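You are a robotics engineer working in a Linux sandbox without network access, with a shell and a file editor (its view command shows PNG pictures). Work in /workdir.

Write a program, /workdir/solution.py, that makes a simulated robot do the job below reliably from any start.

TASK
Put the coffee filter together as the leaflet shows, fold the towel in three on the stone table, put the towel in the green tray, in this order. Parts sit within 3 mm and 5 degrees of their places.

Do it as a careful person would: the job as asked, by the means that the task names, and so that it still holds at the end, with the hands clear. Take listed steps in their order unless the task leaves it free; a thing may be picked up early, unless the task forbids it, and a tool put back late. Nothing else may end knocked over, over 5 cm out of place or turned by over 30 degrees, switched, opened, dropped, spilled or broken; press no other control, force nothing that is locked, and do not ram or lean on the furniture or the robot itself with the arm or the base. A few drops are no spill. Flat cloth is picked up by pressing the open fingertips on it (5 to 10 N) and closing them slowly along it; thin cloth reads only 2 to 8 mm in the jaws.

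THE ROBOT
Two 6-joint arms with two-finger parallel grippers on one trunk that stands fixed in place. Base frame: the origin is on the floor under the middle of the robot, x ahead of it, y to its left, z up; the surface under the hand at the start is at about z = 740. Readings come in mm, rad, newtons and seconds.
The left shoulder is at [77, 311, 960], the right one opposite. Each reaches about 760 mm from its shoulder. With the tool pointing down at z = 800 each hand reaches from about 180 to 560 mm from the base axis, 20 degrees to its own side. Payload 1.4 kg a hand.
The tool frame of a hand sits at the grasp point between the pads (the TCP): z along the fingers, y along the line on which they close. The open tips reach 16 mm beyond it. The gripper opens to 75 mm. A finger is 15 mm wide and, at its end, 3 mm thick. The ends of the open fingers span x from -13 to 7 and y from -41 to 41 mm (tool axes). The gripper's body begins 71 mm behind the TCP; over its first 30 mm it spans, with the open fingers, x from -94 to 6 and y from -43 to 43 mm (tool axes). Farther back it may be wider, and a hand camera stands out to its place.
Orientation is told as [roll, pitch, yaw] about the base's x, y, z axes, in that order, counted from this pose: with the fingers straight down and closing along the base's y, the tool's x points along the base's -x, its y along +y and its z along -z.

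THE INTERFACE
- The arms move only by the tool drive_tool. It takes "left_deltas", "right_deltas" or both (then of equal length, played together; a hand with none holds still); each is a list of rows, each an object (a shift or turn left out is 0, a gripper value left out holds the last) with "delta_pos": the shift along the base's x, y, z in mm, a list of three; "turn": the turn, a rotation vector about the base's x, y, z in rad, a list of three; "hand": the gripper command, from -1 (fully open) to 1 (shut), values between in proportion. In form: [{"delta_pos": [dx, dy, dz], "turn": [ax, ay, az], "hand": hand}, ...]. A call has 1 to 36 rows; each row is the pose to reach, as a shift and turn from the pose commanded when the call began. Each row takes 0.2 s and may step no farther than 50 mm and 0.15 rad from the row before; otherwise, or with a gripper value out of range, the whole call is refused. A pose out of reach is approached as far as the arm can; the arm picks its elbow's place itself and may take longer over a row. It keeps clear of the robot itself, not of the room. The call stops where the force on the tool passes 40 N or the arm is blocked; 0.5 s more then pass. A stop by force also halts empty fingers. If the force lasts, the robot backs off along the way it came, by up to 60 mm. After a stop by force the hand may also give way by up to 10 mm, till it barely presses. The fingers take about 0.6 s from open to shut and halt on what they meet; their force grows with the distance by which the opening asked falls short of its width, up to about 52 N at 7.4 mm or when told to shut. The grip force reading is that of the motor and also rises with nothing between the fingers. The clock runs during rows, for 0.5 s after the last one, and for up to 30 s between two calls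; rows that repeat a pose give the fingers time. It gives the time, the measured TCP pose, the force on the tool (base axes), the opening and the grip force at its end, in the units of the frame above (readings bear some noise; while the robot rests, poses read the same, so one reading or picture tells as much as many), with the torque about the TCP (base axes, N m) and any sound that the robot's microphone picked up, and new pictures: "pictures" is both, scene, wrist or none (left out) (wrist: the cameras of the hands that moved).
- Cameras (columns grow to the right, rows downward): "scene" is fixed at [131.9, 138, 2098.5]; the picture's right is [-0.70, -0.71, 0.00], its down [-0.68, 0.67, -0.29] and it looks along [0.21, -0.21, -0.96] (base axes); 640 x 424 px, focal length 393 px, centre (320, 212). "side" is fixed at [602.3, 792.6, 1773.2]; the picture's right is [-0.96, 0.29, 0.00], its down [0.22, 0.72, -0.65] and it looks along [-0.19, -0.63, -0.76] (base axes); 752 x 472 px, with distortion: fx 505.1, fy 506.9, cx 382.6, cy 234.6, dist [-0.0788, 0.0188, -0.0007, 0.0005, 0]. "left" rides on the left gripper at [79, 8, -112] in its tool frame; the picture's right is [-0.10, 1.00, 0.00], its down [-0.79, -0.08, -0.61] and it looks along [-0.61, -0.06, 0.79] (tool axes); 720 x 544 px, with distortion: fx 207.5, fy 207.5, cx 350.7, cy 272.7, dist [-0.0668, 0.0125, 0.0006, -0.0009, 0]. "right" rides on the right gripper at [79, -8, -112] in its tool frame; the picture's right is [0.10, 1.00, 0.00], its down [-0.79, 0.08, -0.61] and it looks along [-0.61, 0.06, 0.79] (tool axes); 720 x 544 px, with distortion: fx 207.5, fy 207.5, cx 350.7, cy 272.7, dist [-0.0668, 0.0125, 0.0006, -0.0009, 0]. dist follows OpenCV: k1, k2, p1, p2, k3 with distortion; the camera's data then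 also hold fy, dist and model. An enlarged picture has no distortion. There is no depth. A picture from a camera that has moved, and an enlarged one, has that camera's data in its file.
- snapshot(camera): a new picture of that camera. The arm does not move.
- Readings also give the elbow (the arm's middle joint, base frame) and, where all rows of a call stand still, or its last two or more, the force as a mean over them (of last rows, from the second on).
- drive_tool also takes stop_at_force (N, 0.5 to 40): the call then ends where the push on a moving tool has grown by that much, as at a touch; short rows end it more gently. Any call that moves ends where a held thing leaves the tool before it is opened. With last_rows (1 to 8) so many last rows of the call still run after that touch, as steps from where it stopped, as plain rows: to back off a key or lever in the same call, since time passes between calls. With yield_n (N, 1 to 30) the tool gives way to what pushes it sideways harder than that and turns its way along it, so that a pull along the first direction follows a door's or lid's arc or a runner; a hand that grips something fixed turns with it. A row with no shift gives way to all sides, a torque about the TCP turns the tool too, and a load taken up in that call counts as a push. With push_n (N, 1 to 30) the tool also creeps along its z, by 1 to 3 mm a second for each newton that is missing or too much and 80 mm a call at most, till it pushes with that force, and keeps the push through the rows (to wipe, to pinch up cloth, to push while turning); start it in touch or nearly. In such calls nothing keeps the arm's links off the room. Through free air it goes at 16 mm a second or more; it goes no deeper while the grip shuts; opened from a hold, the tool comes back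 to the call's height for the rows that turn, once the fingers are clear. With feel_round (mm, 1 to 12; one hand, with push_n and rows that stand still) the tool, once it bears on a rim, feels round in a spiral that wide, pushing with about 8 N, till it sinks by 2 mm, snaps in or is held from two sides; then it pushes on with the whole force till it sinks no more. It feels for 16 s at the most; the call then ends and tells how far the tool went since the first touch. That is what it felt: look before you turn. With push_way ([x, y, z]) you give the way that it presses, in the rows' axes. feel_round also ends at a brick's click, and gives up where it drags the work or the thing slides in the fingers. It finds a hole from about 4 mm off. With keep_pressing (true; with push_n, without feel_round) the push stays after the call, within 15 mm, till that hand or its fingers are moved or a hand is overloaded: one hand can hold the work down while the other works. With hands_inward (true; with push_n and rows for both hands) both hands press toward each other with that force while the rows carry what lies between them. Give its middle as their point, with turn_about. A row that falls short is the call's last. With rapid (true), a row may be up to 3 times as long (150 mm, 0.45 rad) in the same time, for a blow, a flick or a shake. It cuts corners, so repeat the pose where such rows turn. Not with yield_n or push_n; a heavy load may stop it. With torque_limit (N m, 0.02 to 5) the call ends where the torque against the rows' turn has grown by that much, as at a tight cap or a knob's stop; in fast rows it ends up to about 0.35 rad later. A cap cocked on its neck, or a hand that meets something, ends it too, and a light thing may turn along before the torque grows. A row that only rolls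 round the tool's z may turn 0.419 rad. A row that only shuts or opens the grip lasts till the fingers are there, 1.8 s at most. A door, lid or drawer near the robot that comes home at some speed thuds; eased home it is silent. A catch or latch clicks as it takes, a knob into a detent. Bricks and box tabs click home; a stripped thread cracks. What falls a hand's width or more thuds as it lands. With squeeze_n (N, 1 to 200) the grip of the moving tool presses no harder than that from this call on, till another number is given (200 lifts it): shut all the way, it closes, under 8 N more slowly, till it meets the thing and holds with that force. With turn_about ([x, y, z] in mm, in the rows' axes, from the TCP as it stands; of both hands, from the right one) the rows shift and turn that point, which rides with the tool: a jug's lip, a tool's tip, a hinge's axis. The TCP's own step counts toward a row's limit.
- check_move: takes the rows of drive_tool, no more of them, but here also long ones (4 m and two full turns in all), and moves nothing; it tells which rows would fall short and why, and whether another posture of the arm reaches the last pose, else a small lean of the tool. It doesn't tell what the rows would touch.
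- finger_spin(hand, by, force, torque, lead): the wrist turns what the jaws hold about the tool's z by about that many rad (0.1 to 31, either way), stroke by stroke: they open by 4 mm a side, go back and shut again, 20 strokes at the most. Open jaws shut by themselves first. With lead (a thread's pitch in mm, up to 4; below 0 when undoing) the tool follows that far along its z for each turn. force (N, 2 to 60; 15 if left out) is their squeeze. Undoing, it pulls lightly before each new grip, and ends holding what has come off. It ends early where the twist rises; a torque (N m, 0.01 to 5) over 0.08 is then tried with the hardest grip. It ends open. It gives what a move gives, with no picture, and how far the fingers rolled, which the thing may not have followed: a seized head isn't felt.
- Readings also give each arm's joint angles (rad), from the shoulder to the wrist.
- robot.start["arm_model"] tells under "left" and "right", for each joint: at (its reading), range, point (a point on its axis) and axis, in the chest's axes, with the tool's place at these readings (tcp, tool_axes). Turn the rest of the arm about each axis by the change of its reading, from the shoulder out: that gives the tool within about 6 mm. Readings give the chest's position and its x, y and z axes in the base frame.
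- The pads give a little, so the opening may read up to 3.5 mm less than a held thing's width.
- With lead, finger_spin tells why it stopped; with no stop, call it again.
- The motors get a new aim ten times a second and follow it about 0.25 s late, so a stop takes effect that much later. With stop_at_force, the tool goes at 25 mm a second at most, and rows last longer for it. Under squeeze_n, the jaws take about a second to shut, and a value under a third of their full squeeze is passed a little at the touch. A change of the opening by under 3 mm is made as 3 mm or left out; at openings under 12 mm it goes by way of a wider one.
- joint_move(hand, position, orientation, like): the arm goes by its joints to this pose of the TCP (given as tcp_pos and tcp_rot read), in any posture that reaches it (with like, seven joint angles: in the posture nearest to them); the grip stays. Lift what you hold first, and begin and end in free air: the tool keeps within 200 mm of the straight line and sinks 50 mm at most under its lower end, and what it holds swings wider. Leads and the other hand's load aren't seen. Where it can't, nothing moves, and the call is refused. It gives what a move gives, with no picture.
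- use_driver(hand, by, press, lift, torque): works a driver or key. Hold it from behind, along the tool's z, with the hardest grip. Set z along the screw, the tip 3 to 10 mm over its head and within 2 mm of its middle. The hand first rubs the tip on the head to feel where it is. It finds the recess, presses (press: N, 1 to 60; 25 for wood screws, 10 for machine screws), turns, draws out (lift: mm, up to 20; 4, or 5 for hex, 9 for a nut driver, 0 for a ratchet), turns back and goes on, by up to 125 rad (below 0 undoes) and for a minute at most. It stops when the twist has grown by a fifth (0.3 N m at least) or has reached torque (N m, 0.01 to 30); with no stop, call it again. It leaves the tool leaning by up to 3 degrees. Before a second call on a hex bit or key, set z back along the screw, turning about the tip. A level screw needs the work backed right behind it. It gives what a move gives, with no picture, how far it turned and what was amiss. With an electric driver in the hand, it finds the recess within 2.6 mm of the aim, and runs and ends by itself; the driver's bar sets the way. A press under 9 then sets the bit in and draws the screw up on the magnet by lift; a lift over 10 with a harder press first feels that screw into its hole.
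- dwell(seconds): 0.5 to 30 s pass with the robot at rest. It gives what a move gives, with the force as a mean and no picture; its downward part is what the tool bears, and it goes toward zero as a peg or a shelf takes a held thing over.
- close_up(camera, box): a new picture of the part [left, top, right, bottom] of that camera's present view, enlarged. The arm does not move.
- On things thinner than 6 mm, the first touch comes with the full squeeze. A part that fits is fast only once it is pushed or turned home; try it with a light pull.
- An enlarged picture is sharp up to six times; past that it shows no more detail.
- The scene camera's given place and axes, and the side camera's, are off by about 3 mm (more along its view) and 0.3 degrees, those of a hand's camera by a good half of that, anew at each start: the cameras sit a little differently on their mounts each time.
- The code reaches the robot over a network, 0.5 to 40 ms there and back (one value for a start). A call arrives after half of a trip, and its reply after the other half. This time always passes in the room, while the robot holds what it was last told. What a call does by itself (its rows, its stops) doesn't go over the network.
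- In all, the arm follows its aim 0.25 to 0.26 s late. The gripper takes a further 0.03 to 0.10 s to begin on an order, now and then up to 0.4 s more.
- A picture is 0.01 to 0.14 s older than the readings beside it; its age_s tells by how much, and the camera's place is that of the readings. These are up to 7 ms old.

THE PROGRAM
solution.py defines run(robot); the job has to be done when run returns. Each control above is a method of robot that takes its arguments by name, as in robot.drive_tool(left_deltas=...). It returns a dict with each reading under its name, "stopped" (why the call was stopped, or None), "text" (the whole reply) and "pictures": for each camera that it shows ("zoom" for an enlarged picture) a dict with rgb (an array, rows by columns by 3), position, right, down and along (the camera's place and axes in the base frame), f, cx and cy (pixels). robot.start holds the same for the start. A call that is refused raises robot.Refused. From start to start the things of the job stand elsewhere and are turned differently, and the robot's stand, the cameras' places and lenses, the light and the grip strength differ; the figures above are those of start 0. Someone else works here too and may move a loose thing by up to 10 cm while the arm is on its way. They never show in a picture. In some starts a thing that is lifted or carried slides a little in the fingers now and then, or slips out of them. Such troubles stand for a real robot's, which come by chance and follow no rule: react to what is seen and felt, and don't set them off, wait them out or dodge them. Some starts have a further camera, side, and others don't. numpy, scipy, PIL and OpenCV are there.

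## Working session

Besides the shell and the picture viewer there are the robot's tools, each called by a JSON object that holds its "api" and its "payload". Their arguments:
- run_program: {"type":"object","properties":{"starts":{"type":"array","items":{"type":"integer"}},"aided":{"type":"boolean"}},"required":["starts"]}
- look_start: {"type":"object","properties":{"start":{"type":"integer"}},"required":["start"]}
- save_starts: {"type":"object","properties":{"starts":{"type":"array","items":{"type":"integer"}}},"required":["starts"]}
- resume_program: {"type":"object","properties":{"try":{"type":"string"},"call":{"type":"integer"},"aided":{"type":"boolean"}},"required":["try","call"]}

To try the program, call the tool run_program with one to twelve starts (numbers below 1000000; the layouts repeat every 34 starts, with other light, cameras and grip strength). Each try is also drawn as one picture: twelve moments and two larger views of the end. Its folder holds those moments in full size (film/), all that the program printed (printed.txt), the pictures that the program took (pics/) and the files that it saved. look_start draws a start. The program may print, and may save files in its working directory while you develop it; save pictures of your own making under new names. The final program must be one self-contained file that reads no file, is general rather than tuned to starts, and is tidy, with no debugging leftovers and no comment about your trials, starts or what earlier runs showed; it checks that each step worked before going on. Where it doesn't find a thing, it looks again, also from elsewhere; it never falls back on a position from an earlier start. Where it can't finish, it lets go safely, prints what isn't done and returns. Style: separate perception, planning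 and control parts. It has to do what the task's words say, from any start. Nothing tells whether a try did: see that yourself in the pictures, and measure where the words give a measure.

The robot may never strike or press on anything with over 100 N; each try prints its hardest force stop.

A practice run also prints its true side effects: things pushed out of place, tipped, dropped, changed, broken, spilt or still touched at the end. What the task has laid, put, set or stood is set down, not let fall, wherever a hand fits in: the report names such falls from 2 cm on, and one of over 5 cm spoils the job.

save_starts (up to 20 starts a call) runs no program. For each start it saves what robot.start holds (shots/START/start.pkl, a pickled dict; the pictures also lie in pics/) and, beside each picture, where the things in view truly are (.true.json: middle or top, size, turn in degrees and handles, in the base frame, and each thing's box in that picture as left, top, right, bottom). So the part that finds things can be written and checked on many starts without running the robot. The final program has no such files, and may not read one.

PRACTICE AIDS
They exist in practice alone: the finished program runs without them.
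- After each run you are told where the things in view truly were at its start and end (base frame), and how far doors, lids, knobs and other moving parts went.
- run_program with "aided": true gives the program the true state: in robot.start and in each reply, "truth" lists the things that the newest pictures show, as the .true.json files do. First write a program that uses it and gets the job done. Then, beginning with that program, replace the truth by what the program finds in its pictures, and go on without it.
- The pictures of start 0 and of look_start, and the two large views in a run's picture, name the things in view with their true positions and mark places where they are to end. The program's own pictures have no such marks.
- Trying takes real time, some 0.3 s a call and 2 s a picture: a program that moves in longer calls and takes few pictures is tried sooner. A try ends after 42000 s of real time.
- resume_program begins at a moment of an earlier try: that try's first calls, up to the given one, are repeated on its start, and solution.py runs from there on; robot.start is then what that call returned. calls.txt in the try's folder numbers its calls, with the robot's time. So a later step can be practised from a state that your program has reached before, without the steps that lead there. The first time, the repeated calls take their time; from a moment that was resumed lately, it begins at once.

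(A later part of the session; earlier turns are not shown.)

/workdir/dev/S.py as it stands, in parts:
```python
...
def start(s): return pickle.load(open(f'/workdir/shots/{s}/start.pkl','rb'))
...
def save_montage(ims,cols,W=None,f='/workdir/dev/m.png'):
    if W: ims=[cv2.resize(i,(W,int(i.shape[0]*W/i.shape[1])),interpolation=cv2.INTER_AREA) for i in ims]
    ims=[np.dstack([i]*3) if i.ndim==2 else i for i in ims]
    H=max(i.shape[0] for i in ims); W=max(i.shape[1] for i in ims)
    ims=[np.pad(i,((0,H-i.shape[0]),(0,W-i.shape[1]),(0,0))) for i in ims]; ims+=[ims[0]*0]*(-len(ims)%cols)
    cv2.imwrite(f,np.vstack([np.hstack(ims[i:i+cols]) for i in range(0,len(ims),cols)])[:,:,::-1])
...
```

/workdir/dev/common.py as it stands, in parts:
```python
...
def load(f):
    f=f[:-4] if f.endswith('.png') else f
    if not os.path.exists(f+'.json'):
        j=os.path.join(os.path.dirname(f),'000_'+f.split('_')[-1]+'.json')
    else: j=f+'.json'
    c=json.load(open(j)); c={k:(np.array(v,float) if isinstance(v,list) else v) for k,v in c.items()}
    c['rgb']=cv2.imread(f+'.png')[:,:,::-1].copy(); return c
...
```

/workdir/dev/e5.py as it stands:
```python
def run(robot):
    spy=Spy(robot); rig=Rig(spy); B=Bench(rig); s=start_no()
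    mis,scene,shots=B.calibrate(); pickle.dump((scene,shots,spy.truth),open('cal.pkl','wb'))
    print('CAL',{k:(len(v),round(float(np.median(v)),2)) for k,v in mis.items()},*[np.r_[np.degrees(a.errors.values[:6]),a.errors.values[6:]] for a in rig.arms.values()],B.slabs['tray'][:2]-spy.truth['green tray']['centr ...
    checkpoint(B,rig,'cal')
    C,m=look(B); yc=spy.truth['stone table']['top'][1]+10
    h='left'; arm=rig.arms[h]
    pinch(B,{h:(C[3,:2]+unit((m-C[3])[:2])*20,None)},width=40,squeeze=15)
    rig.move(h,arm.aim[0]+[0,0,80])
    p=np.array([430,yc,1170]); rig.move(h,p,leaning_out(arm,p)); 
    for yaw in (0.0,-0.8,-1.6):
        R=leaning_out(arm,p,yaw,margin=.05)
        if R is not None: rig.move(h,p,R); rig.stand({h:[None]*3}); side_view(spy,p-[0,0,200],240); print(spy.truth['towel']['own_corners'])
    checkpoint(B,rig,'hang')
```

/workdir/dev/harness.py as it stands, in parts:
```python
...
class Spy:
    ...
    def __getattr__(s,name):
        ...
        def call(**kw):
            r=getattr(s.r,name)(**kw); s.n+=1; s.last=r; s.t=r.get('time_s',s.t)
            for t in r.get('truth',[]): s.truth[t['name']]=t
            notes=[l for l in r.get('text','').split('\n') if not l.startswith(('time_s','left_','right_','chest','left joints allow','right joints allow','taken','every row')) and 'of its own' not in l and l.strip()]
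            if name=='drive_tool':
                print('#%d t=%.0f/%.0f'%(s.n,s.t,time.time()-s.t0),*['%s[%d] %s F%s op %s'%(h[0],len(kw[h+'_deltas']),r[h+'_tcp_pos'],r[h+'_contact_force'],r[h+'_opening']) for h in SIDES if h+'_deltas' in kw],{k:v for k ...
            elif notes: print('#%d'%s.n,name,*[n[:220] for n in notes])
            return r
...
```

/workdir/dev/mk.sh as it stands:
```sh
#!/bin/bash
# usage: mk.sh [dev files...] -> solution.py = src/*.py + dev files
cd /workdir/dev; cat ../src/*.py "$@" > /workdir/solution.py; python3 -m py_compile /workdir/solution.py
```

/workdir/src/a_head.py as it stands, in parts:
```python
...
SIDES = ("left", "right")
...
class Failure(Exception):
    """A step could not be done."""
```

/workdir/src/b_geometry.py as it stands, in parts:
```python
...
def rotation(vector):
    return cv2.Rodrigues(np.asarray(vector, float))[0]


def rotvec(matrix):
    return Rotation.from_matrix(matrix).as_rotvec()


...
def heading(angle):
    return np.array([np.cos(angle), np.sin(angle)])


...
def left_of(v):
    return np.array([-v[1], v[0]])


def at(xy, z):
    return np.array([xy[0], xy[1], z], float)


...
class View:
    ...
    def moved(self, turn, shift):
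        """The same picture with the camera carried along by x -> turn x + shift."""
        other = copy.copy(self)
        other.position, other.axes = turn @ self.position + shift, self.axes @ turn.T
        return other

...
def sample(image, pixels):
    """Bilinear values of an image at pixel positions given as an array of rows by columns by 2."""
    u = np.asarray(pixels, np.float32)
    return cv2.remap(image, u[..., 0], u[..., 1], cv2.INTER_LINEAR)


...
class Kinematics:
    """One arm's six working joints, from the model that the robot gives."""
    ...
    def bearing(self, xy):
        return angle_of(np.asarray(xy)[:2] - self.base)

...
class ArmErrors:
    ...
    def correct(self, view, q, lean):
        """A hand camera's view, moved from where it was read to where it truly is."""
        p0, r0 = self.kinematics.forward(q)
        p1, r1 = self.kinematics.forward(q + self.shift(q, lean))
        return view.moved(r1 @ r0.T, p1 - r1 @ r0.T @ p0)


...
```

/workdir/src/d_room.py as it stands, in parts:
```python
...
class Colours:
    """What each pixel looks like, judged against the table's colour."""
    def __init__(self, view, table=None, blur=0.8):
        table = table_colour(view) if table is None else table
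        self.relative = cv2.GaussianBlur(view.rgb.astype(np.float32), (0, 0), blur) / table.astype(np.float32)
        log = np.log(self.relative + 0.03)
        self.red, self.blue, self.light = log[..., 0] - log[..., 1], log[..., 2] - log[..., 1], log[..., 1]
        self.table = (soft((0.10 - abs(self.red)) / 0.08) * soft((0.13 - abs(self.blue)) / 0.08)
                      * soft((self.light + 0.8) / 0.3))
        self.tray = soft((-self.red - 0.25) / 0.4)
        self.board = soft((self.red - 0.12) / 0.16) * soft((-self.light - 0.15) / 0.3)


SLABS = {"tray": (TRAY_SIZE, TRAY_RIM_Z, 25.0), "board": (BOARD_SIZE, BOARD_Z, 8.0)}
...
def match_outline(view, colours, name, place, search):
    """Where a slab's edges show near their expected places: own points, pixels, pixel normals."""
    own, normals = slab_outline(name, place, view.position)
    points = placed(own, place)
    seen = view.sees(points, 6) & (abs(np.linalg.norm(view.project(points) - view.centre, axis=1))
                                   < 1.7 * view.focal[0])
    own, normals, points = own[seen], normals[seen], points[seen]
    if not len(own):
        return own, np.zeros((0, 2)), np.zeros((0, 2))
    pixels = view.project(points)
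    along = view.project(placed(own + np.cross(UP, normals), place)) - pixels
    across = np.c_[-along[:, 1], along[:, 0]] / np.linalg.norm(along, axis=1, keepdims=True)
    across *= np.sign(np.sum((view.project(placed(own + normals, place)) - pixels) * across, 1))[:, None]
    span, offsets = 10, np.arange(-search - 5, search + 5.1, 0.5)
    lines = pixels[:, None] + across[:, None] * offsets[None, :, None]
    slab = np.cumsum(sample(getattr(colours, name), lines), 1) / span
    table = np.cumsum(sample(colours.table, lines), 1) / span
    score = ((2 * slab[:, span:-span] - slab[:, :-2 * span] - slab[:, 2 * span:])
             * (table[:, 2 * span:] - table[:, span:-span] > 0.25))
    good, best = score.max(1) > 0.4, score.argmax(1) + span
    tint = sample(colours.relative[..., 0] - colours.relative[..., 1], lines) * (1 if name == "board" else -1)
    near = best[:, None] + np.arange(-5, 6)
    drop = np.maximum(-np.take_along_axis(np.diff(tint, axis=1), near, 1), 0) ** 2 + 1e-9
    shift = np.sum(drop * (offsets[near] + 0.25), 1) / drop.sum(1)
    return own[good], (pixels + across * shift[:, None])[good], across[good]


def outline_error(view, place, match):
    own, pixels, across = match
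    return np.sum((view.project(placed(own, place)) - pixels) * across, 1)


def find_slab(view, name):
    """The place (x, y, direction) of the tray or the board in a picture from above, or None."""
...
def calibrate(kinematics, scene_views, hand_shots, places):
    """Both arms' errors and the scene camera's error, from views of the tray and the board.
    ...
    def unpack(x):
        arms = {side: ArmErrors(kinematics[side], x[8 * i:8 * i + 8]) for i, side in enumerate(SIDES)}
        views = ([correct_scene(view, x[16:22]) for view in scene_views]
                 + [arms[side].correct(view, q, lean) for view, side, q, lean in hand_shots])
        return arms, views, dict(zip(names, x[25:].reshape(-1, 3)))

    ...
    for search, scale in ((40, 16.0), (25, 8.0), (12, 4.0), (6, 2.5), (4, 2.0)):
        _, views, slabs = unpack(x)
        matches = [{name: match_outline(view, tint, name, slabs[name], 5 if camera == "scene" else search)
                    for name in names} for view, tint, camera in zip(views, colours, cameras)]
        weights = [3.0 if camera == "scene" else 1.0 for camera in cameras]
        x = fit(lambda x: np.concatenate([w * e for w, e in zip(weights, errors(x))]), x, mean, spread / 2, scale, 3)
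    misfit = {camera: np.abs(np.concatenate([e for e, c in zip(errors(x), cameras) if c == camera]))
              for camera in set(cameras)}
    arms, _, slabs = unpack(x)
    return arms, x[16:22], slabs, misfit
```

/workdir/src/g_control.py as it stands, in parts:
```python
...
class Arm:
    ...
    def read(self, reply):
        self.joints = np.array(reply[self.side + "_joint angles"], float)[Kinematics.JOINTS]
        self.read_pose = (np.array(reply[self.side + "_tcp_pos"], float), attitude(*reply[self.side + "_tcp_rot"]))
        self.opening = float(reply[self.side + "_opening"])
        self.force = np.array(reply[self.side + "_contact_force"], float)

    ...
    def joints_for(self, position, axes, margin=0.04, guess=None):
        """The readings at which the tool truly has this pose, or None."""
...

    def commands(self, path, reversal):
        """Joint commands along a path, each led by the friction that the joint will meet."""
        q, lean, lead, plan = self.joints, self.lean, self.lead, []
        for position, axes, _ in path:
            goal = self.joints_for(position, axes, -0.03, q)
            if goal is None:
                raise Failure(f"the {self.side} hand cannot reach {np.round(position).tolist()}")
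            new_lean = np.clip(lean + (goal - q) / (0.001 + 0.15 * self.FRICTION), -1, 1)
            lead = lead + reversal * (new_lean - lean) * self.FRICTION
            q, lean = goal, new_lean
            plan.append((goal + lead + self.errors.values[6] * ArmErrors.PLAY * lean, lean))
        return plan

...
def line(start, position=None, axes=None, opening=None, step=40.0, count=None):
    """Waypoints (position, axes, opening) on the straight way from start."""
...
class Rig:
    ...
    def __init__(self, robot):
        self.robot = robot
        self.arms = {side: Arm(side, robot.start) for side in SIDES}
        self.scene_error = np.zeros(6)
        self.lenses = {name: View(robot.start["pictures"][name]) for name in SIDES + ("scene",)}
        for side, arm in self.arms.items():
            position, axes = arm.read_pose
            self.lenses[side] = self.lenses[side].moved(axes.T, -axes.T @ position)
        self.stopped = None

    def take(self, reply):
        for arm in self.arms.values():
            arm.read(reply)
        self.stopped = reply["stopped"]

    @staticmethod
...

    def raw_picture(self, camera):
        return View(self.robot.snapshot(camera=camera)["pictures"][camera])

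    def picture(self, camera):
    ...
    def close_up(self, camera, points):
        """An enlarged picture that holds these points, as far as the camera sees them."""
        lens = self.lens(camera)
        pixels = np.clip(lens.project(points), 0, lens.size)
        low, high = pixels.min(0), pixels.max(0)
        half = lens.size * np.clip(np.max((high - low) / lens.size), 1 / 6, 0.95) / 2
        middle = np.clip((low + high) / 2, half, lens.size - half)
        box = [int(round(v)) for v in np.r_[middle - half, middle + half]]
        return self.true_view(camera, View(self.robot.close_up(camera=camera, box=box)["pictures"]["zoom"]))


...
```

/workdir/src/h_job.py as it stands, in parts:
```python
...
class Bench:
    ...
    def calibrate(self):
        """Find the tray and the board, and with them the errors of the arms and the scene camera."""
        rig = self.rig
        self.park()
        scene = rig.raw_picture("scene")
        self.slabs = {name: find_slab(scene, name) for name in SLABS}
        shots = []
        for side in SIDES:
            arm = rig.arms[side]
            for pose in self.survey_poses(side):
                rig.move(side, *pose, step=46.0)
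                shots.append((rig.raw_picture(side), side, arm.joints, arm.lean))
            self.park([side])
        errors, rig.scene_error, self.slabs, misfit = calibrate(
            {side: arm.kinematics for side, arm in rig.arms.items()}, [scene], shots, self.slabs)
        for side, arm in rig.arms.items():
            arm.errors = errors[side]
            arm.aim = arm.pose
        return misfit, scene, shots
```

{"api": "run_program", "payload": {"starts": [10], "aided": true}}

```text
start 10: the program crashed; ended at 40 s after 34 calls; force stops 0; side effects: none; picture: runs/009_start10/film.png
truly, at the start (base frame, mm): plain filter cup middle [511.0, 220.0, 777.0], turned -24.0 degrees; pierced filter chamber middle [294.0, 216.0, 782.0], turned -155.0 degrees; filter plunger middle [509.0, 129.0, 771.0], turned 77.0 degrees; filter lid middle [414.0, 207.0, 761.0], turned 88.0 degrees; towel middle [448.0, -122.0, 766.0], its own corners [[490.0, -137.0, 741.0], [479.0, -233.0, 741.0], [466.0, -190.0, 757.0], [443.0, 1.0, 741.0]], 18% lying open; stone table top [545.0, -100.0, 740.0], turned -90.0 degrees; towel tray top [386.0, -439.0, 744.0], turned -104.0 degrees; coffee filter board middle [379.0, 208.0, 744.0], turned -92.0 degrees; green tray middle [386.0, -439.0, 751.0], turned -104.0 degrees
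truly, at the end (base frame, mm): plain filter cup middle [511.0, 220.0, 777.0], turned -24.0 degrees; pierced filter chamber middle [294.0, 216.0, 782.0], turned -155.0 degrees; filter plunger middle [509.0, 129.0, 771.0], turned 77.0 degrees; filter lid middle [414.0, 207.0, 761.0], turned 88.0 degrees; towel middle [448.0, -122.0, 766.0], its own corners [[490.0, -137.0, 741.0], [479.0, -233.0, 741.0], [466.0, -190.0, 757.0], [443.0, 1.0, 741.0]], 18% lying open; stone table top [545.0, -100.0, 740.0], turned -90.0 degrees; towel tray top [386.0, -439.0, 744.0], turned -104.0 degrees; coffee filter board middle [379.0, 208.0, 744.0], turned -92.0 degrees; green tray middle [386.0, -439.0, 751.0], turned -104.0 degrees
Traceback (most recent call last):
  File "solution.py", line 803, in run
    pinch(B,{h:(C[3,:2]+unit((m-C[3])[:2])*20,None)},width=40,squeeze=15)
    ~~~~~^^^^^^^^^^^^^^^^^^^^^^^^^^^^^^^^^^^^^^^^^^^^^^^^^^^^^^^^^^^^^^^^
  File "solution.py", line 791, in pinch
    rig.move_all(up); rig.move_all({h:[dn[h]] for h in dn},step=15); rig.settle(dn,2.5,1)
    ~~~~~~~~~~~~^^^^
  File "solution.py", line 590, in move_all
    return self.play(paths, **options)
           ~~~~~~~~~^^^^^^^^^^^^^^^^^^
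  File "solution.py", line 557, in play
    plans = self.schedule(paths, reversal)
  File "solution.py", line 547, in schedule
    (command, lean, point[2]) for (command, lean), point in zip(arm.commands(path, reversal), path)]
                                                                ~~~~~~~~~~~~^^^^^^^^^^^^^^^^
  File "solution.py", line 467, in commands
    raise Failure(f"the {self.side} hand cannot reach {np.round(position).tolist()}")
<run_path>.Failure: the left hand cannot reach [441.0, -17.0, 816.0]
```

```bash
cd /workdir; grep -E "CAL|LOOK|CHECK" runs/009_start10/log.txt; python3 - <<'E'
import sys; sys.path.insert(0,'/workdir/dev')
from S import *
s=start(10)
k=Kinematics(s['arm_model']['left'],s['chest position'],s['chest axes'])
print(k.zero,k.limits,k.points,k.axes,k.tcp,sep='\n')
E
```

```text
CAL {'left': (769, 0.84), 'right': (711, 0.95), 'scene': (172, 0.12)} [-0.1 -0.3  1.2  1.3  0.3  1.   2.   1.7] [ 0.1  0.8 -0.1  1.  -0.7  1.3  1.7  1.3] [-10.9   3.6] [-12.9   0.4]
CHECKPOINT cal 33
LOOK #34 [[490.0, -137.0, 741.0], [479.0, -233.0, 741.0], [466.0, -190.0, 757.0], [443.0, 1.0, 741.0]] 0.18 806.0 
[-0.54  0.09  1.59  1.46  1.58 -0.53]
[[-2.58  3.02]
 [-1.54  2.06]
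 [ 0.03  3.05]
 [-1.54  1.54]
 [ 0.03  3.11]
 [-2.06  2.06]]
[[  60.1  300.   919. ]
 [  77.3  310.3  959.9]
 [  96.9  322.  1222.9]
 [ 311.4  450.5 1256.1]
 [ 345.5  470.9 1182.2]
 [ 311.6  450.9 1146.8]]
[[ 0.    0.   -1.  ]
 [-0.51  0.86  0.  ]
 [-0.51  0.86  0.  ]
 [-0.51  0.86  0.  ]
 [ 0.86  0.51  0.  ]
 [ 0.   -0.01  1.  ]]
[ 267.5  451.6 1015.8]
```

```bash
cd /workdir; cat dev/cal3.py; cat dev/cal2.py; ls runs/008_start*/ | head -30
```

```text
from S import *
def grav(k,q):
    p,R,pts,axs=k.chain(q)
    ms=[(1.2,(pts[1]+pts[2])/2,1),(0.9,(pts[2]+pts[3])/2,2),(0.45,pts[4],3),(0.4,pts[5],4),(0.7,p+R@[-35,0,-95],5)]
    t=np.zeros(6)
    for m,c,l in ms:
        for j in range(l+1): t[j]+=np.cross(c-pts[j],[0,0,-9.81e-3*m])@axs[j]
    return t
def yawof(t): return np.array([t['centre'][0],t['centre'][1],np.radians(t['yaw']+90)])
for s in (10,23,27):
    D=pickle.load(open(f'cal{s}.pkl','rb')); T=D['truth']
    pl={'tray':yawof(T['green tray']),'board':yawof(T['coffee filter board'])}
    for h in SIDES:
        k=Kinematics(D['model'][h],[0,0,960],np.eye(3)); L=[e for e in D['log'] if e['h']==h]
        for e in L:
            v=View(e['pic']); e['v']=v; x=e['x']; R=rotation(x[3:]); v2=v.moved(R,v.position+x[:3]-R@v.position); col=Colours(v2)
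            e['m']={n:match_outline(v2,col,n,pl[n],4) for n in pl}
            e['chain']=k.chain(e['q']); e['g']=grav(k,e['q']); e['e']=k.inverse(*e['cmd'],e['q'])-e['q']
        groups={'off':[.05]*6,'grav':[0,.003,.003,.03,.03,0],'back':[.01]*6,'mount':[2]*3+[.004]*3,'geo':[5]*4+[1,1],'pose':[1,1,.01]*2,'lin':[.03]*6}
        def f(V):
            out=[]
            for e in L:
                p,R,pts,axs=e['chain']; dq=V['off']+V['grav']*(e['g']-[0,9,5.4,.6,0,0])+V['back']*np.tanh(e['e']/np.array([.002,.004,.004,.008,.008,.008]))+V['lin']*(e['q']-[0,1,1,1,1.57,0])
                p1,R1=k.forward(e['q']+dq); Rt=R1@rotation(V['mount'][3:])@R.T; v=e['v']; c=p1+R1@(R.T@(v.position-p)+V['mount'][:3]); v=v.moved(Rt,c-Rt@v.position)
                for i,n in enumerate(pl):
                    own,px,ac=e['m'][n]; own=own.copy()
                    if len(own):
                        sz=np.array(SLABS[n][0])/2; side=abs(abs(own[:,:2])-sz)<1e-3; low=own[:,2]<742
                        own[:,:2]+=side*np.sign(own[:,:2])*np.where(low,V['geo'][2*i],V['geo'][2*i+1])[:,None]
                    out.append(outline_error(v,pl[n]+V['pose'][3*i:3*i+3],(own,px,ac))+V['geo'][4+i])
            return np.concatenate(out)
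        for use in (['off','pose','geo'],['off','pose','geo','back'],['off','pose','geo','back','mount'],['off','pose','geo','back','mount','grav'],['off','pose','geo','back','mount','grav','lin']):
            pri=np.concatenate([groups[u] for u in use])
            def un(y):
                V={g:np.zeros(6) for g in groups}; V.update(zip(use,(y*pri).reshape(-1,6))); return V
            r=least_squares(lambda y:np.r_[f(un(y)),2*y],np.zeros(len(pri)),loss='soft_l1',f_scale=.5,max_nfev=14); V=un(r.x)
            print(s,h[0],use[-1].ljust(6),'med %.2f p90 %.2f'%(np.median(abs(r.fun)),np.percentile(abs(r.fun),90)),*([V['geo'],'off',np.degrees(V['off']).round(1),'back',np.degrees(V['back']).round(2),'grav',np.degrees(V['grav'])] if use[-1]=='grav' else [V['lin']] if use[-1]=='lin' else []))
from S import *
for s in (10,23,27):
    D=pickle.load(open(f'../runs/007_start{s}/log.pkl','rb')); T=D['truth']
    kin={h:Kinematics(D['model'][h],[0,0,960],np.eye(3)) for h in SIDES}
    sc=View(D['scene']); t=time.time(); places={n:find_slab(sc,n) for n in SLABS}; print(s,places,'%.1fs'%(time.time()-t),T['green tray']['centre'],T['green tray']['yaw'],T['coffee filter board']['centre'],T['coffee filter board']['yaw'])
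    ref=None
    for sel in (range(22),range(0,6),range(6,12),range(12,18)):
        shots=[(sc,'scene',None)]+[(View(e['pic']),e['h'],e['q']) for i,e in enumerate(D['log']) if i%22 in sel]
        c=Calibration(kin); t=time.time(); pl,mis=c.solve(shots,places)
        out=[]
        for h in SIDES:
            for xy in ((300,-100),(450,-100),(400,100)):
                q=kin[h].inverse(at(xy,760),attitude(0,-.3,kin[h].bearing(xy))); p,R=kin[h].forward(q+c.offsets[h])
                out.append(np.r_[p-c.true_view(sc,'scene').on_level(sc.project(at(xy,760)),760),np.degrees(rotvec(R))])
        out=np.array(out); ref=out if ref is None else ref
        print('  ',len(sel),'%.1fs'%(time.time()-t),{k:(len(v),round(np.median(v),2)) for k,v in mis.items()},np.degrees(c.offsets['left']).round(1),np.degrees(c.offsets['right']).round(1),'dev',abs(out-ref).max(0).round(1) if sel!=range(22) else (pl,c.scene))
runs/008_start10/:
cal.pkl
calls.txt
film
film.png
log.txt
pics
printed.txt
solution.py

runs/008_start23/:
cal.pkl
calls.txt
film
film.png
log.txt
pics
printed.txt
solution.py

runs/008_start27/:
cal.pkl
calls.txt
film
film.png
log.txt
pics
printed.txt
solution.py
```

```bash
cd /workdir; cat > dev/calv.py <<'E'
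from S import *
run=sys.argv[1]; s=int(run.split('start')[1])
scene,shots,th=pickle.load(open(f'/workdir/runs/{run}/cal.pkl','rb'))
st=start(s%34); K={h:Kinematics(st['arm_model'][h],st['chest position'],st['chest axes']) for h in SIDES}
pl={n:find_slab(scene,n) for n in SLABS}
T={'tray':th['green tray'],'board':th['coffee filter board']}
print('scene only',{n:pl[n][:2]-T[n]['centre'][:2] for n in pl})
arms,se,sl,mis=calibrate(K,[scene],shots,pl)
print({n:sl[n][:2]-T[n]['centre'][:2] for n in pl},se[:3],np.degrees(se[3:]))
for h in SIDES: print(h,np.degrees(arms[h].values[:6]),arms[h].values[6:],np.median(mis[h]))
ims=[]
for v,h,q,lean in shots:
    v2=arms[h].correct(v,q,lean); im=v.rgb.copy(); c=Colours(v); out=[]
    for n in sl:
        m=match_outline(v2,c,n,sl[n],4); e=outline_error(v2,sl[n],m) if len(m[0]) else []
        out.append((len(e),round(float(np.median(np.abs(e))),2) if len(e) else 0))
        for p,a,ee in zip(m[1],m[2],e):
            cv2.line(im,tuple(int(x) for x in p),tuple(int(x) for x in p+a*ee*10),(255,0,0) if ee>0 else (0,0,255),1)
    print(h,q,out); ims.append(im)
save_montage(ims,4,480)
E
cd dev; python3 calv.py 009_start10
```

```text
scene only {'tray': array([-2.88, -3.13]), 'board': array([-2.42, -2.68])}
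{'tray': array([-10.93,   3.58]), 'board': array([-12.91,   0.42])} [-1.    0.09 -5.1 ] [0.14 0.31 0.19]
left [-0.08 -0.28  1.16  1.27  0.3   0.98] [1.97 1.7 ] 0.8427884287969145
right [ 0.06  0.83 -0.11  1.   -0.68  1.35] [1.74 1.28] 0.9514577276038837
left [0.75 0.28 1.58 1.23 1.58 0.26] [(74, 1.81), (92, 1.08)]
left [ 0.44  0.43  1.68  1.05  1.57 -0.25] [(107, 1.16), (84, 1.68)]
left [0.38 0.78 1.06 1.29 1.56 0.51] [(7, 1.5), (60, 1.01)]
left [0.74 0.93 0.65 1.31 1.89 0.92] [(13, 1.4), (49, 2.49)]
left [ 0.95  0.73  0.99  1.07  1.54 -0.09] [(86, 1.43), (0, 0)]
left [ 1.04  0.77  1.16  1.28  1.59 -0.38] [(12, 3.85), (27, 0.39)]
left [0.83 0.48 1.54 1.11 1.57 0.67] [(81, 0.72), (70, 0.86)]
right [0.48 0.18 1.7  1.2  1.58 0.32] [(93, 2.08), (74, 1.43)]
right [ 0.1   0.44  1.66  1.04  1.57 -0.24] [(65, 1.2), (74, 0.72)]
right [0.06 0.79 1.04 1.32 1.56 0.51] [(66, 1.49), (0, 0)]
right [0.41 0.93 0.66 1.29 1.88 0.91] [(58, 1.51), (0, 0)]
right [ 0.62  0.71  1.02  1.05  1.55 -0.08] [(0, 0), (89, 1.09)]
right [ 0.71  0.76  1.17  1.27  1.59 -0.37] [(0, 0), (48, 1.63)]
right [0.53 0.43 1.63 1.08 1.57 0.7 ] [(81, 1.97), (62, 2.21)]
```

View /workdir/dev/m.png

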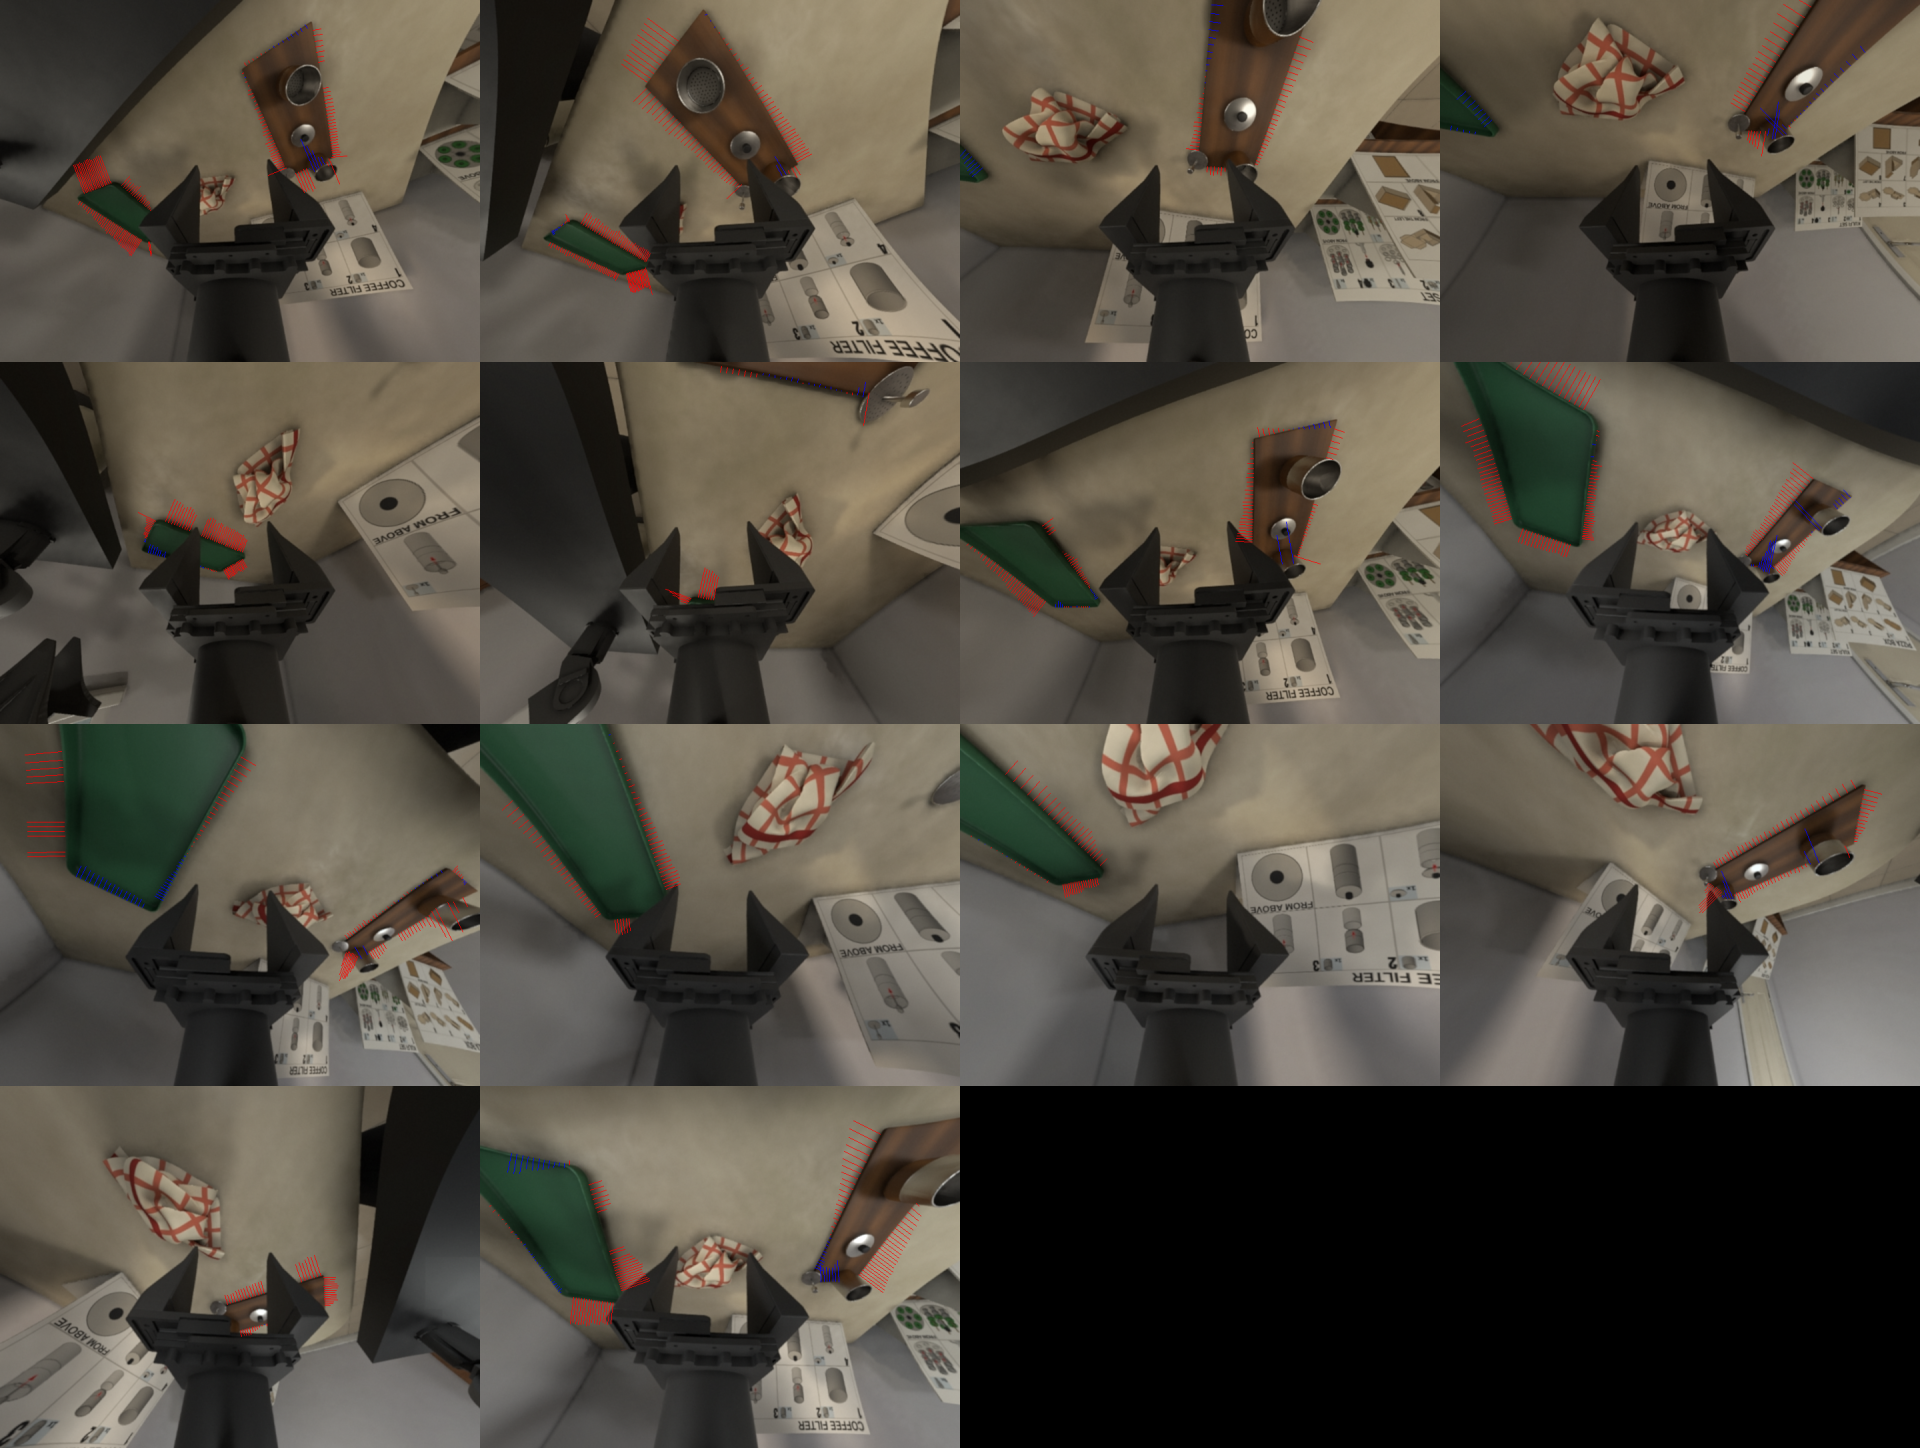

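```bash
cd /workdir/dev; for r in 008_start23 008_start27 008_start4; do python3 calv.py $r | head -4; done; python3 - <<'E'
import sys; sys.path.insert(0,'/workdir/dev')
from S import *
print(start(0)['arm_model']['left']); print(start(10)['arm_model']['left'])
E
```

```text
{'at': [-0.55851, 0.09023, 0.0, 1.53659, 1.51076, 1.5783, -0.54768], 'range': [[-2.58309, 3.01942], [-1.53589, 2.05949], [0.0, 0.0], [0.03491, 3.05433], [-1.53589, 1.53589], [0.03491, 3.10669], [-2.05949, 2.05949]], 'point': [[60.0, 300.0, -40.9], [77.0, 310.6, 0.0], [77.0, 310.6, 0.0], [97.2, 323.2, 262.9], [307.5, 454.6, 309.1], [341.2, 475.7, 235.3], [307.7, 455.1, 199.8]], 'axis': [[0.0, 0.0, -1.0], [-0.5299, 0.8481, 0.0], [0.0, 0.0, 0.0], [-0.5299, 0.8481, 0.0], [-0.5299, 0.8481, 0.0], [0.8481, 0.5299, 0.004], [0.0006, -0.0085, 1.0]], 'slides': [False, False, False, False, False, False, False], 'tcp': [263.6, 455.7, 68.8], 'tool_axes': [[-0.9999, -0.0108, 0.0005], [-0.0108, 0.9999, 0.0085], [-0.0006, 0.0085, -1.0]]}
{'at': [-0.53948, 0.08657, 0.0, 1.59261, 1.45892, 1.57813, -0.53006], 'range': [[-2.58309, 3.01942], [-1.53589, 2.05949], [0.0, 0.0], [0.03491, 3.05433], [-1.53589, 1.53589], [0.03491, 3.10669], [-2.05949, 2.05949]], 'point': [[60.0, 300.0, -40.9], [77.2, 310.3, 0.0], [77.2, 310.3, 0.0], [96.8, 322.0, 263.0], [311.3, 450.5, 296.2], [345.4, 470.9, 222.3], [311.5, 450.9, 186.9]], 'axis': [[0.0, 0.0, -1.0], [-0.5138, 0.8579, 0.0], [0.0, 0.0, 0.0], [-0.5138, 0.8579, 0.0], [-0.5138, 0.8579, 0.0], [0.8579, 0.5138, 0.0035], [0.0008, -0.0082, 1.0]], 'slides': [False, False, False, False, False, False, False], 'tcp': [267.4, 451.6, 55.9], 'tool_axes': [[-1.0, -0.0095, 0.0007], [-0.0094, 0.9999, 0.0082], [-0.0008, 0.0082, -1.0]]}Traceback (most recent call last):
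  File "/workdir/dev/calv.py", line 3, in <module>
    scene,shots,th=pickle.load(open(f'/workdir/runs/{run}/cal.pkl','rb'))
                   ~~~~~~~~~~~^^^^^^^^^^^^^^^^^^^^^^^^^^^^^^^^^^^^^^^^^^^
EOFError: Ran out of input
Traceback (most recent call last):
  File "/workdir/dev/calv.py", line 3, in <module>
    scene,shots,th=pickle.load(open(f'/workdir/runs/{run}/cal.pkl','rb'))
                   ~~~~~~~~~~~^^^^^^^^^^^^^^^^^^^^^^^^^^^^^^^^^^^^^^^^^^^
EOFError: Ran out of input
Traceback (most recent call last):
  File "/workdir/dev/calv.py", line 3, in <module>
    scene,shots,th=pickle.load(open(f'/workdir/runs/{run}/cal.pkl','rb'))
                   ~~~~~~~~~~~^^^^^^^^^^^^^^^^^^^^^^^^^^^^^^^^^^^^^^^^^^^
EOFError: Ran out of input
```

```bash
cd /workdir/dev; cat > calw.py <<'E'
from S import *
import S
run=sys.argv[1]; s=int(run.split('start')[1])
scene,shots,th=pickle.load(open(f'/workdir/runs/{run}/cal.pkl','rb'))
st=start(s%34); K={h:Kinematics(st['arm_model'][h],st['chest position'],st['chest axes']) for h in SIDES}
T={'tray':th['green tray'],'board':th['coffee filter board']}
src=open('/workdir/src/d_room.py').read()
old='''tint = sample(colours.relative[..., 0] - colours.relative[..., 1], lines) * (1 if name == "board" else -1)'''
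for nm,new in (('tint',old),('lum','tint = -sample(colours.relative[..., 1], lines)'),('lin','tint = -sample(colours.lin[..., 1], lines)'),('linR','tint = -sample(colours.lin[..., 1 if name=="board" else 0], lines)')):
    exec(src.replace(old,new).replace("        log = np.log(self.relative + 0.03)","        self.lin=cv2.GaussianBlur((view.rgb.astype(np.float32)/255)**2.2,(0,0),blur)\n        log = np.log(self.relative + 0.03)").replace("    arms, _, slabs = unpack(x)\n","    arms, _, slabs = unpack(x); print('   bias',x[22:25])\n"),S.__dict__)
    pl={n:S.find_slab(scene,n) for n in SLABS}
    arms,se,sl,mis=S.calibrate(K,[scene],shots,pl)
    print(nm,[sl[n][:2]-T[n]['centre'][:2] for n in pl],se[:3],np.degrees(se[3:]))
    for h in SIDES: print('  ',h,np.degrees(arms[h].values[:6]),arms[h].values[6:],np.percentile(mis[h],[50,80]))
E
python3 calw.py 009_start10
```

```text
   bias [0.94 1.07 0.54]
tint [array([-10.93,   3.58]), array([-12.91,   0.42])] [-1.    0.09 -5.1 ] [0.14 0.31 0.19]
   left [-0.08 -0.28  1.16  1.27  0.3   0.98] [1.97 1.7 ] [0.84 1.78]
   right [ 0.06  0.83 -0.11  1.   -0.68  1.35] [1.74 1.28] [0.95 2.14]
   bias [0.31 0.61 0.43]
lum [array([-10.82,   0.78]), array([-12.42,  -1.16])] [-0.84  0.74 -5.51] [0.07 0.28 0.19]
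   left [ 0.08 -0.25  0.77  1.52  0.25  1.07] [2.06 1.7 ] [0.79 1.7 ]
   right [-0.09  0.63 -0.23  1.32 -0.57  1.24] [1.73 1.31] [0.98 2.07]
   bias [0.18 0.46 0.34]
lin [array([-10.93,   0.83]), array([-12.56,  -1.52])] [-0.89  0.75 -5.4 ] [0.06 0.29 0.18]
   left [ 0.1  -0.18  0.71  1.53  0.23  1.11] [2.04 1.68] [0.75 1.63]
   right [-0.06  0.68 -0.27  1.35 -0.56  1.24] [1.73 1.3 ] [0.99 2.12]
   bias [0.2  0.51 0.23]
linR [array([-10.93,   2.41]), array([-12.71,  -1.01])] [-0.83  0.21 -5.78] [0.1  0.31 0.19]
   left [ 0.07 -0.17  0.78  1.51  0.26  1.09] [2.03 1.7 ] [0.76 1.67]
   right [-0.01  0.71 -0.1   1.1  -0.63  1.33] [1.7  1.33] [0.93 2.05]
```

```bash
cd /workdir; head -12 runs/009_start10/log.txt | cut -c1-200; head -8 runs/009_start10/calls.txt | cut -c1-200; ls runs/009_start10/pics | head -8; cat runs/009_start10/pics/$(ls runs/009_start10/pics | grep left.json | head -2 | tail -1) | head -c 700
```

```text
#1 t=2/2 l[6] [173.4, 329.9, 1029.5] F[0.0, 1.1, 1.2] op 74.9 r[6] [173.2, -330.3, 1031.1] F[-0.3, -0.4, 1.6] op 74.9 
#3 t=4/5 l[7] [283.2, 77.8, 958.8] F[-1.5, 0.9, -1.4] op 74.9 
#5 t=6/7 l[4] [358.9, 172.2, 887.3] F[-3.1, 2.2, -1.0] op 74.9 
#7 t=8/10 l[8] [441.9, 121.0, 899.3] F[-5.1, 2.2, -0.8] op 74.9 
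#9 t=9/12 l[5] [447.6, -31.8, 932.5] F[-4.8, 4.8, -2.0] op 74.9 
#11 t=12/16 l[12] [345.5, -98.0, 939.9] F[-0.2, -0.1, 0.8] op 74.9 
#13 t=14/18 l[5] [279.6, -33.9, 885.5] F[-0.5, 0.5, 0.2] op 74.9 
#15 t=17/22 l[12] [280.0, 19.3, 900.9] F[2.7, -3.3, 1.6] op 74.9 
#17 t=20/25 l[10] [175.3, 330.1, 1031.2] F[-0.4, 1.7, -1.0] op 74.9 
#18 t=21/27 r[6] [312.5, -154.8, 957.3] F[-1.4, -1.4, -0.9] op 74.9 
#20 t=23/29 r[4] [390.4, -277.9, 886.4] F[-2.6, 0.5, -0.7] op 74.9 
#22 t=25/32 r[8] [478.1, -253.2, 900.2] F[-6.2, 0.2, -1.1] op 74.9 
1 1.8 s drive_tool
2 1.8 s snapshot
3 4.2 s drive_tool
4 4.3 s snapshot
5 5.6 s drive_tool
6 5.6 s snapshot
7 7.8 s drive_tool
8 7.8 s snapshot
000_left.json
000_left.png
000_right.json
000_right.png
000_scene.json
000_scene.png
000_side.json
000_side.png
{"position": [214.3, 125.6, 1067.0], "right": [0.5584, 0.8295, -0.0031], "down": [0.6287, -0.4208, 0.654], "along": [0.5411, -0.3671, -0.7566], "f": 207.5, "cx": 350.7, "cy": 272.7, "fy": 207.5, "dist": [-0.0668, 0.0125, 0.0006, -0.0009, 0], "model": "radial", "age_s": 0.122}
```

```bash
cd /workdir/dev; cat > calx.py <<'E'
from S import *
from scipy.optimize import least_squares
run=sys.argv[1]; s=int(run.split('start')[1])
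scene,shots,th=pickle.load(open(f'/workdir/runs/{run}/cal.pkl','rb'))
st=start(s%34); K={h:Kinematics(st['arm_model'][h],st['chest position'],st['chest axes']) for h in SIDES}
def yawof(t): return np.array([t['centre'][0],t['centre'][1],np.radians(t['yaw']+90)])
pl={'tray':yawof(th['green tray']),'board':yawof(th['coffee filter board'])}
arms,se,sl,mis=calibrate(K,[scene],shots,{n:find_slab(scene,n) for n in SLABS})
print(pl,sl)
for v,h,q,lean in shots:
    v2=arms[h].correct(v,q,lean); c=Colours(v); M={n:match_outline(v2,c,n,sl[n],5) for n in sl}
    def f(x):
        R=rotation(x[3:]/200); w=v.moved(R,v.position+x[:3]-R@v.position)
        return np.r_[np.concatenate([outline_error(w,pl[n],M[n])-0.8 for n in pl]),x/30]
    r=least_squares(f,np.zeros(6),loss='cauchy',f_scale=1.)
    print(h[0],'free',r.x[:3],np.degrees(r.x[3:]/200),'res %.2f'%np.median(abs(r.fun[:-6])),'model',v2.position-v.position,np.degrees(rotvec(v2.axes.T@v.axes)),lean)
E
python3 calx.py 009_start10
```

```text
{'tray': array([ 386.  , -439.  ,   -0.24]), 'board': array([379.  , 208.  ,  -0.03])} {'tray': array([ 375.07, -435.42,   -0.23]), 'board': array([366.09, 208.42,  -0.04])}
l free [-3.25  5.54 -3.37] [ 1.57 -1.09  0.87] res 0.21 model [-5.08  3.23  0.52] [1.72 0.83 1.67] [ 1.  1. -1.  1. -1. -1.]
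l free [-3.87 -0.54  4.36] [1.59 0.87 1.76] res 0.33 model [-8.98  1.12  2.59] [1.46 1.71 1.24] [-1.    1.   -1.   -1.   -0.64 -1.  ]
l free [ 1.72  2.09 -0.1 ] [ 1.27  0.56 -0.41] res 0.09 model [-5.11  0.83 -0.12] [1.42 1.48 0.46] [-1.    1.   -1.    1.   -0.95  1.  ]
l free [ 1.35  1.48 -2.56] [1.23 0.79 0.  ] res 0.09 model [-3.42  4.33 -1.59] [1.2  1.91 0.75] [ 1.  1. -1.  1.  1.  1.]
l free [ 1.06  9.23 -6.88] [1.77 0.19 1.96] res 0.12 model [-5.18  6.42 -0.48] [2.21 1.3  1.81] [ 1.  1. -1.  1. -1. -1.]
l free [-1.94  4.29 -3.9 ] [ 1.58 -2.42  0.78] res 0.27 model [-4.32  4.82  1.18] [1.29 0.86 1.66] [ 1.  1.  1.  1.  1. -1.]
l free [ 2.67  5.06 -2.2 ] [ 2.36  0.36 -0.51] res 0.27 model [-4.81  3.92 -0.87] [2.35 1.08 0.46] [-1. -1.  1. -1. -1.  1.]
r free [-1.29  2.05 -1.65] [-0.67  0.09 -1.02] res 0.33 model [-0.98  1.67 -0.22] [-0.34  1.35 -1.1 ] [ 1.  1. -1.  1. -1.  1.]
r free [-3.62  5.66  2.01] [ 0.06  1.11 -2.71] res 0.25 model [-3.43  4.63 -0.5 ] [ 0.23  1.81 -1.47] [-1.    1.   -1.   -1.   -0.68 -1.  ]
r free [3.33 2.19 4.31] [ 0.62  0.62 -0.5 ] res 0.08 model [-0.33  3.59 -2.66] [ 0.15  1.49 -0.77] [-1.  1. -1.  1. -1.  1.]
r free [11.31 -0.39 -8.87] [ 0.12  1.51 -1.12] res 0.10 model [-1.73  1.57 -3.9 ] [ 0.63  1.99 -0.76] [ 1.  1. -1.  1.  1.  1.]
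r free [ 1.4  -0.38  0.02] [-0.78  1.3  -2.14] res 0.12 model [-4.24  0.89 -3.79] [-0.45  2.11 -1.61] [ 1.  1. -1.  1. -1. -1.]
r free [-0.43 -1.68 -2.2 ] [-0.17  0.3  -2.02] res 0.10 model [-3.92  1.53 -3.09] [-0.03  1.54 -1.88] [ 1.  1.  1.  1.  1. -1.]
r free [ 0.57 -0.34 -2.37] [-0.79  0.74  0.5 ] res 0.33 model [-1.64  2.64 -1.63] [-0.77  1.84 -0.77] [-1.   -1.    1.   -1.   -0.94  1.  ]
```

```bash
cd /workdir; python3 - <<'E'
s=open('src/g_control.py').read()
s=s.replace('''    def commands(self, path, reversal):
        """Joint commands along a path, each led by the friction that the joint will meet."""
        q, lean, lead, plan = self.joints, self.lean, self.lead, []
        for position, axes, _ in path:
            goal = self.joints_for(position, axes, -0.03, q)
            if goal is None:
                raise Failure(f"the {self.side} hand cannot reach {np.round(position).tolist()}")
''','''    def nearest_joints(self, position, axes, guess):
        """The readings for a pose, with the fingers leaning outward where only that reaches."""
        hinge = at(-left_of(heading(self.kinematics.bearing(position))), 0)
        for tilt in np.arange(0.0, 1.0, 0.03):
            q = self.joints_for(position, rotation(hinge * tilt) @ axes, 0.0, guess)
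            if q is not None:
                return q
        raise Failure(f"the {self.side} hand cannot reach {np.round(position).tolist()}")

    def commands(self, path, reversal):
        """Joint commands along a path, each led by the friction that the joint will meet."""
        q, lean, lead, plan = self.joints, self.lean, self.lead, []
        for position, axes, _ in path:
            goal = self.nearest_joints(position, axes, q)
''')
s=s.replace('''        self.stopped = None

    def take(self, reply):
        for arm in self.arms.values():
            arm.read(reply)
        self.stopped = reply["stopped"]
''','''        self.stopped, self.still = None, True

    def take(self, reply):
        for arm in self.arms.values():
            arm.read(reply)
        self.stopped, self.still = reply["stopped"], False

    def rest(self):
        """Let the arms come to rest, so that a picture fits the readings."""
        if not self.still:
            self.take(self.robot.dwell(seconds=0.5))
            self.still = True
''')
s=s.replace('''    def raw_picture(self, camera):
''','''    def raw_picture(self, camera):
        self.rest()
''')
s=s.replace('''        lens = self.lens(camera)
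        pixels = np.clip''','''        self.rest()
        lens = self.lens(camera)
        pixels = np.clip''')
open('src/g_control.py','w').write(s)
s=open('src/h_job.py').read()
s=s.replace("shots.append((rig.raw_picture(side), side, arm.joints, arm.lean))","view = rig.raw_picture(side)\n                shots.append((view, side, arm.joints, arm.lean))")
open('src/h_job.py','w').write(s)
s=open('dev/harness.py').read()
s=s.replace("elif notes: print","elif notes and name!='dwell': print")
open('dev/harness.py','w').write(s)
E
dev/mk.sh harness.py cl0.py e5.py; echo ok
```

```text
ok
```

{"api": "run_program", "payload": {"starts": [10,23], "aided": true}}

```text
start 10: the program ran to its end; ended at 81 s after 66 calls; force stops 0; side effects: checked towel is still touched; picture: runs/010_start10/film.png
truly, at the start (base frame, mm): plain filter cup middle [511.0, 220.0, 777.0], turned -24.0 degrees; pierced filter chamber middle [294.0, 216.0, 782.0], turned -155.0 degrees; filter plunger middle [509.0, 129.0, 771.0], turned 77.0 degrees; filter lid middle [414.0, 207.0, 761.0], turned 88.0 degrees; towel middle [448.0, -122.0, 766.0], its own corners [[490.0, -137.0, 741.0], [479.0, -233.0, 741.0], [466.0, -190.0, 757.0], [443.0, 1.0, 741.0]], 18% lying open; stone table top [545.0, -100.0, 740.0], turned -90.0 degrees; towel tray top [386.0, -439.0, 744.0], turned -104.0 degrees; coffee filter board middle [379.0, 208.0, 744.0], turned -92.0 degrees; green tray middle [386.0, -439.0, 751.0], turned -104.0 degrees
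truly, at the end (base frame, mm): plain filter cup middle [511.0, 220.0, 777.0], turned -24.0 degrees; pierced filter chamber middle [294.0, 216.0, 782.0], turned -155.0 degrees; filter plunger middle [509.0, 129.0, 771.0], turned 77.0 degrees; filter lid middle [414.0, 207.0, 761.0], turned 88.0 degrees; towel middle [431.0, -127.0, 967.0], its own corners [[469.0, -120.0, 812.0], [423.0, -120.0, 742.0], [413.0, -148.0, 970.0], [444.0, -112.0, 1147.0]], 12% lying open; stone table top [545.0, -100.0, 740.0], turned -90.0 degrees; towel tray top [386.0, -439.0, 744.0], turned -104.0 degrees; green tray middle [386.0, -439.0, 751.0], turned -104.0 degrees

start 23: the program ran to its end; ended at 79 s after 65 calls; force stops 0; side effects: checked towel is still touched; picture: runs/010_start23/film.png
truly, at the start (base frame, mm): plain filter cup middle [554.0, 230.0, 774.0], turned -28.0 degrees; pierced filter chamber middle [332.0, 367.0, 782.0], turned -103.0 degrees; filter plunger middle [265.0, 301.0, 773.0], turned -111.0 degrees; filter lid middle [435.0, 310.0, 761.0], turned 80.0 degrees; towel middle [421.0, -11.0, 763.0], its own corners [[475.0, -23.0, 741.0], [427.0, -109.0, 741.0], [452.0, -87.0, 771.0], [406.0, 109.0, 741.0]], 20% lying open; stone table top [545.0, 0.0, 740.0], turned -90.0 degrees; towel tray top [361.0, -253.0, 744.0], turned -102.0 degrees; coffee filter board middle [400.0, 316.0, 744.0], turned -100.0 degrees; green tray middle [361.0, -253.0, 751.0], turned -102.0 degrees
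truly, at the end (base frame, mm): plain filter cup middle [554.0, 230.0, 774.0], turned -28.0 degrees; pierced filter chamber middle [332.0, 367.0, 782.0], turned -103.0 degrees; filter plunger middle [265.0, 301.0, 773.0], turned -111.0 degrees; filter lid middle [435.0, 310.0, 761.0], turned 80.0 degrees; towel middle [419.0, -25.0, 956.0], its own corners [[480.0, -24.0, 783.0], [388.0, -62.0, 741.0], [404.0, 38.0, 1011.0], [431.0, -16.0, 1122.0]], 11% lying open; stone table top [545.0, 0.0, 740.0], turned -90.0 degrees; towel tray top [361.0, -253.0, 744.0], turned -102.0 degrees; green tray middle [361.0, -253.0, 751.0], turned -102.0 degrees
```

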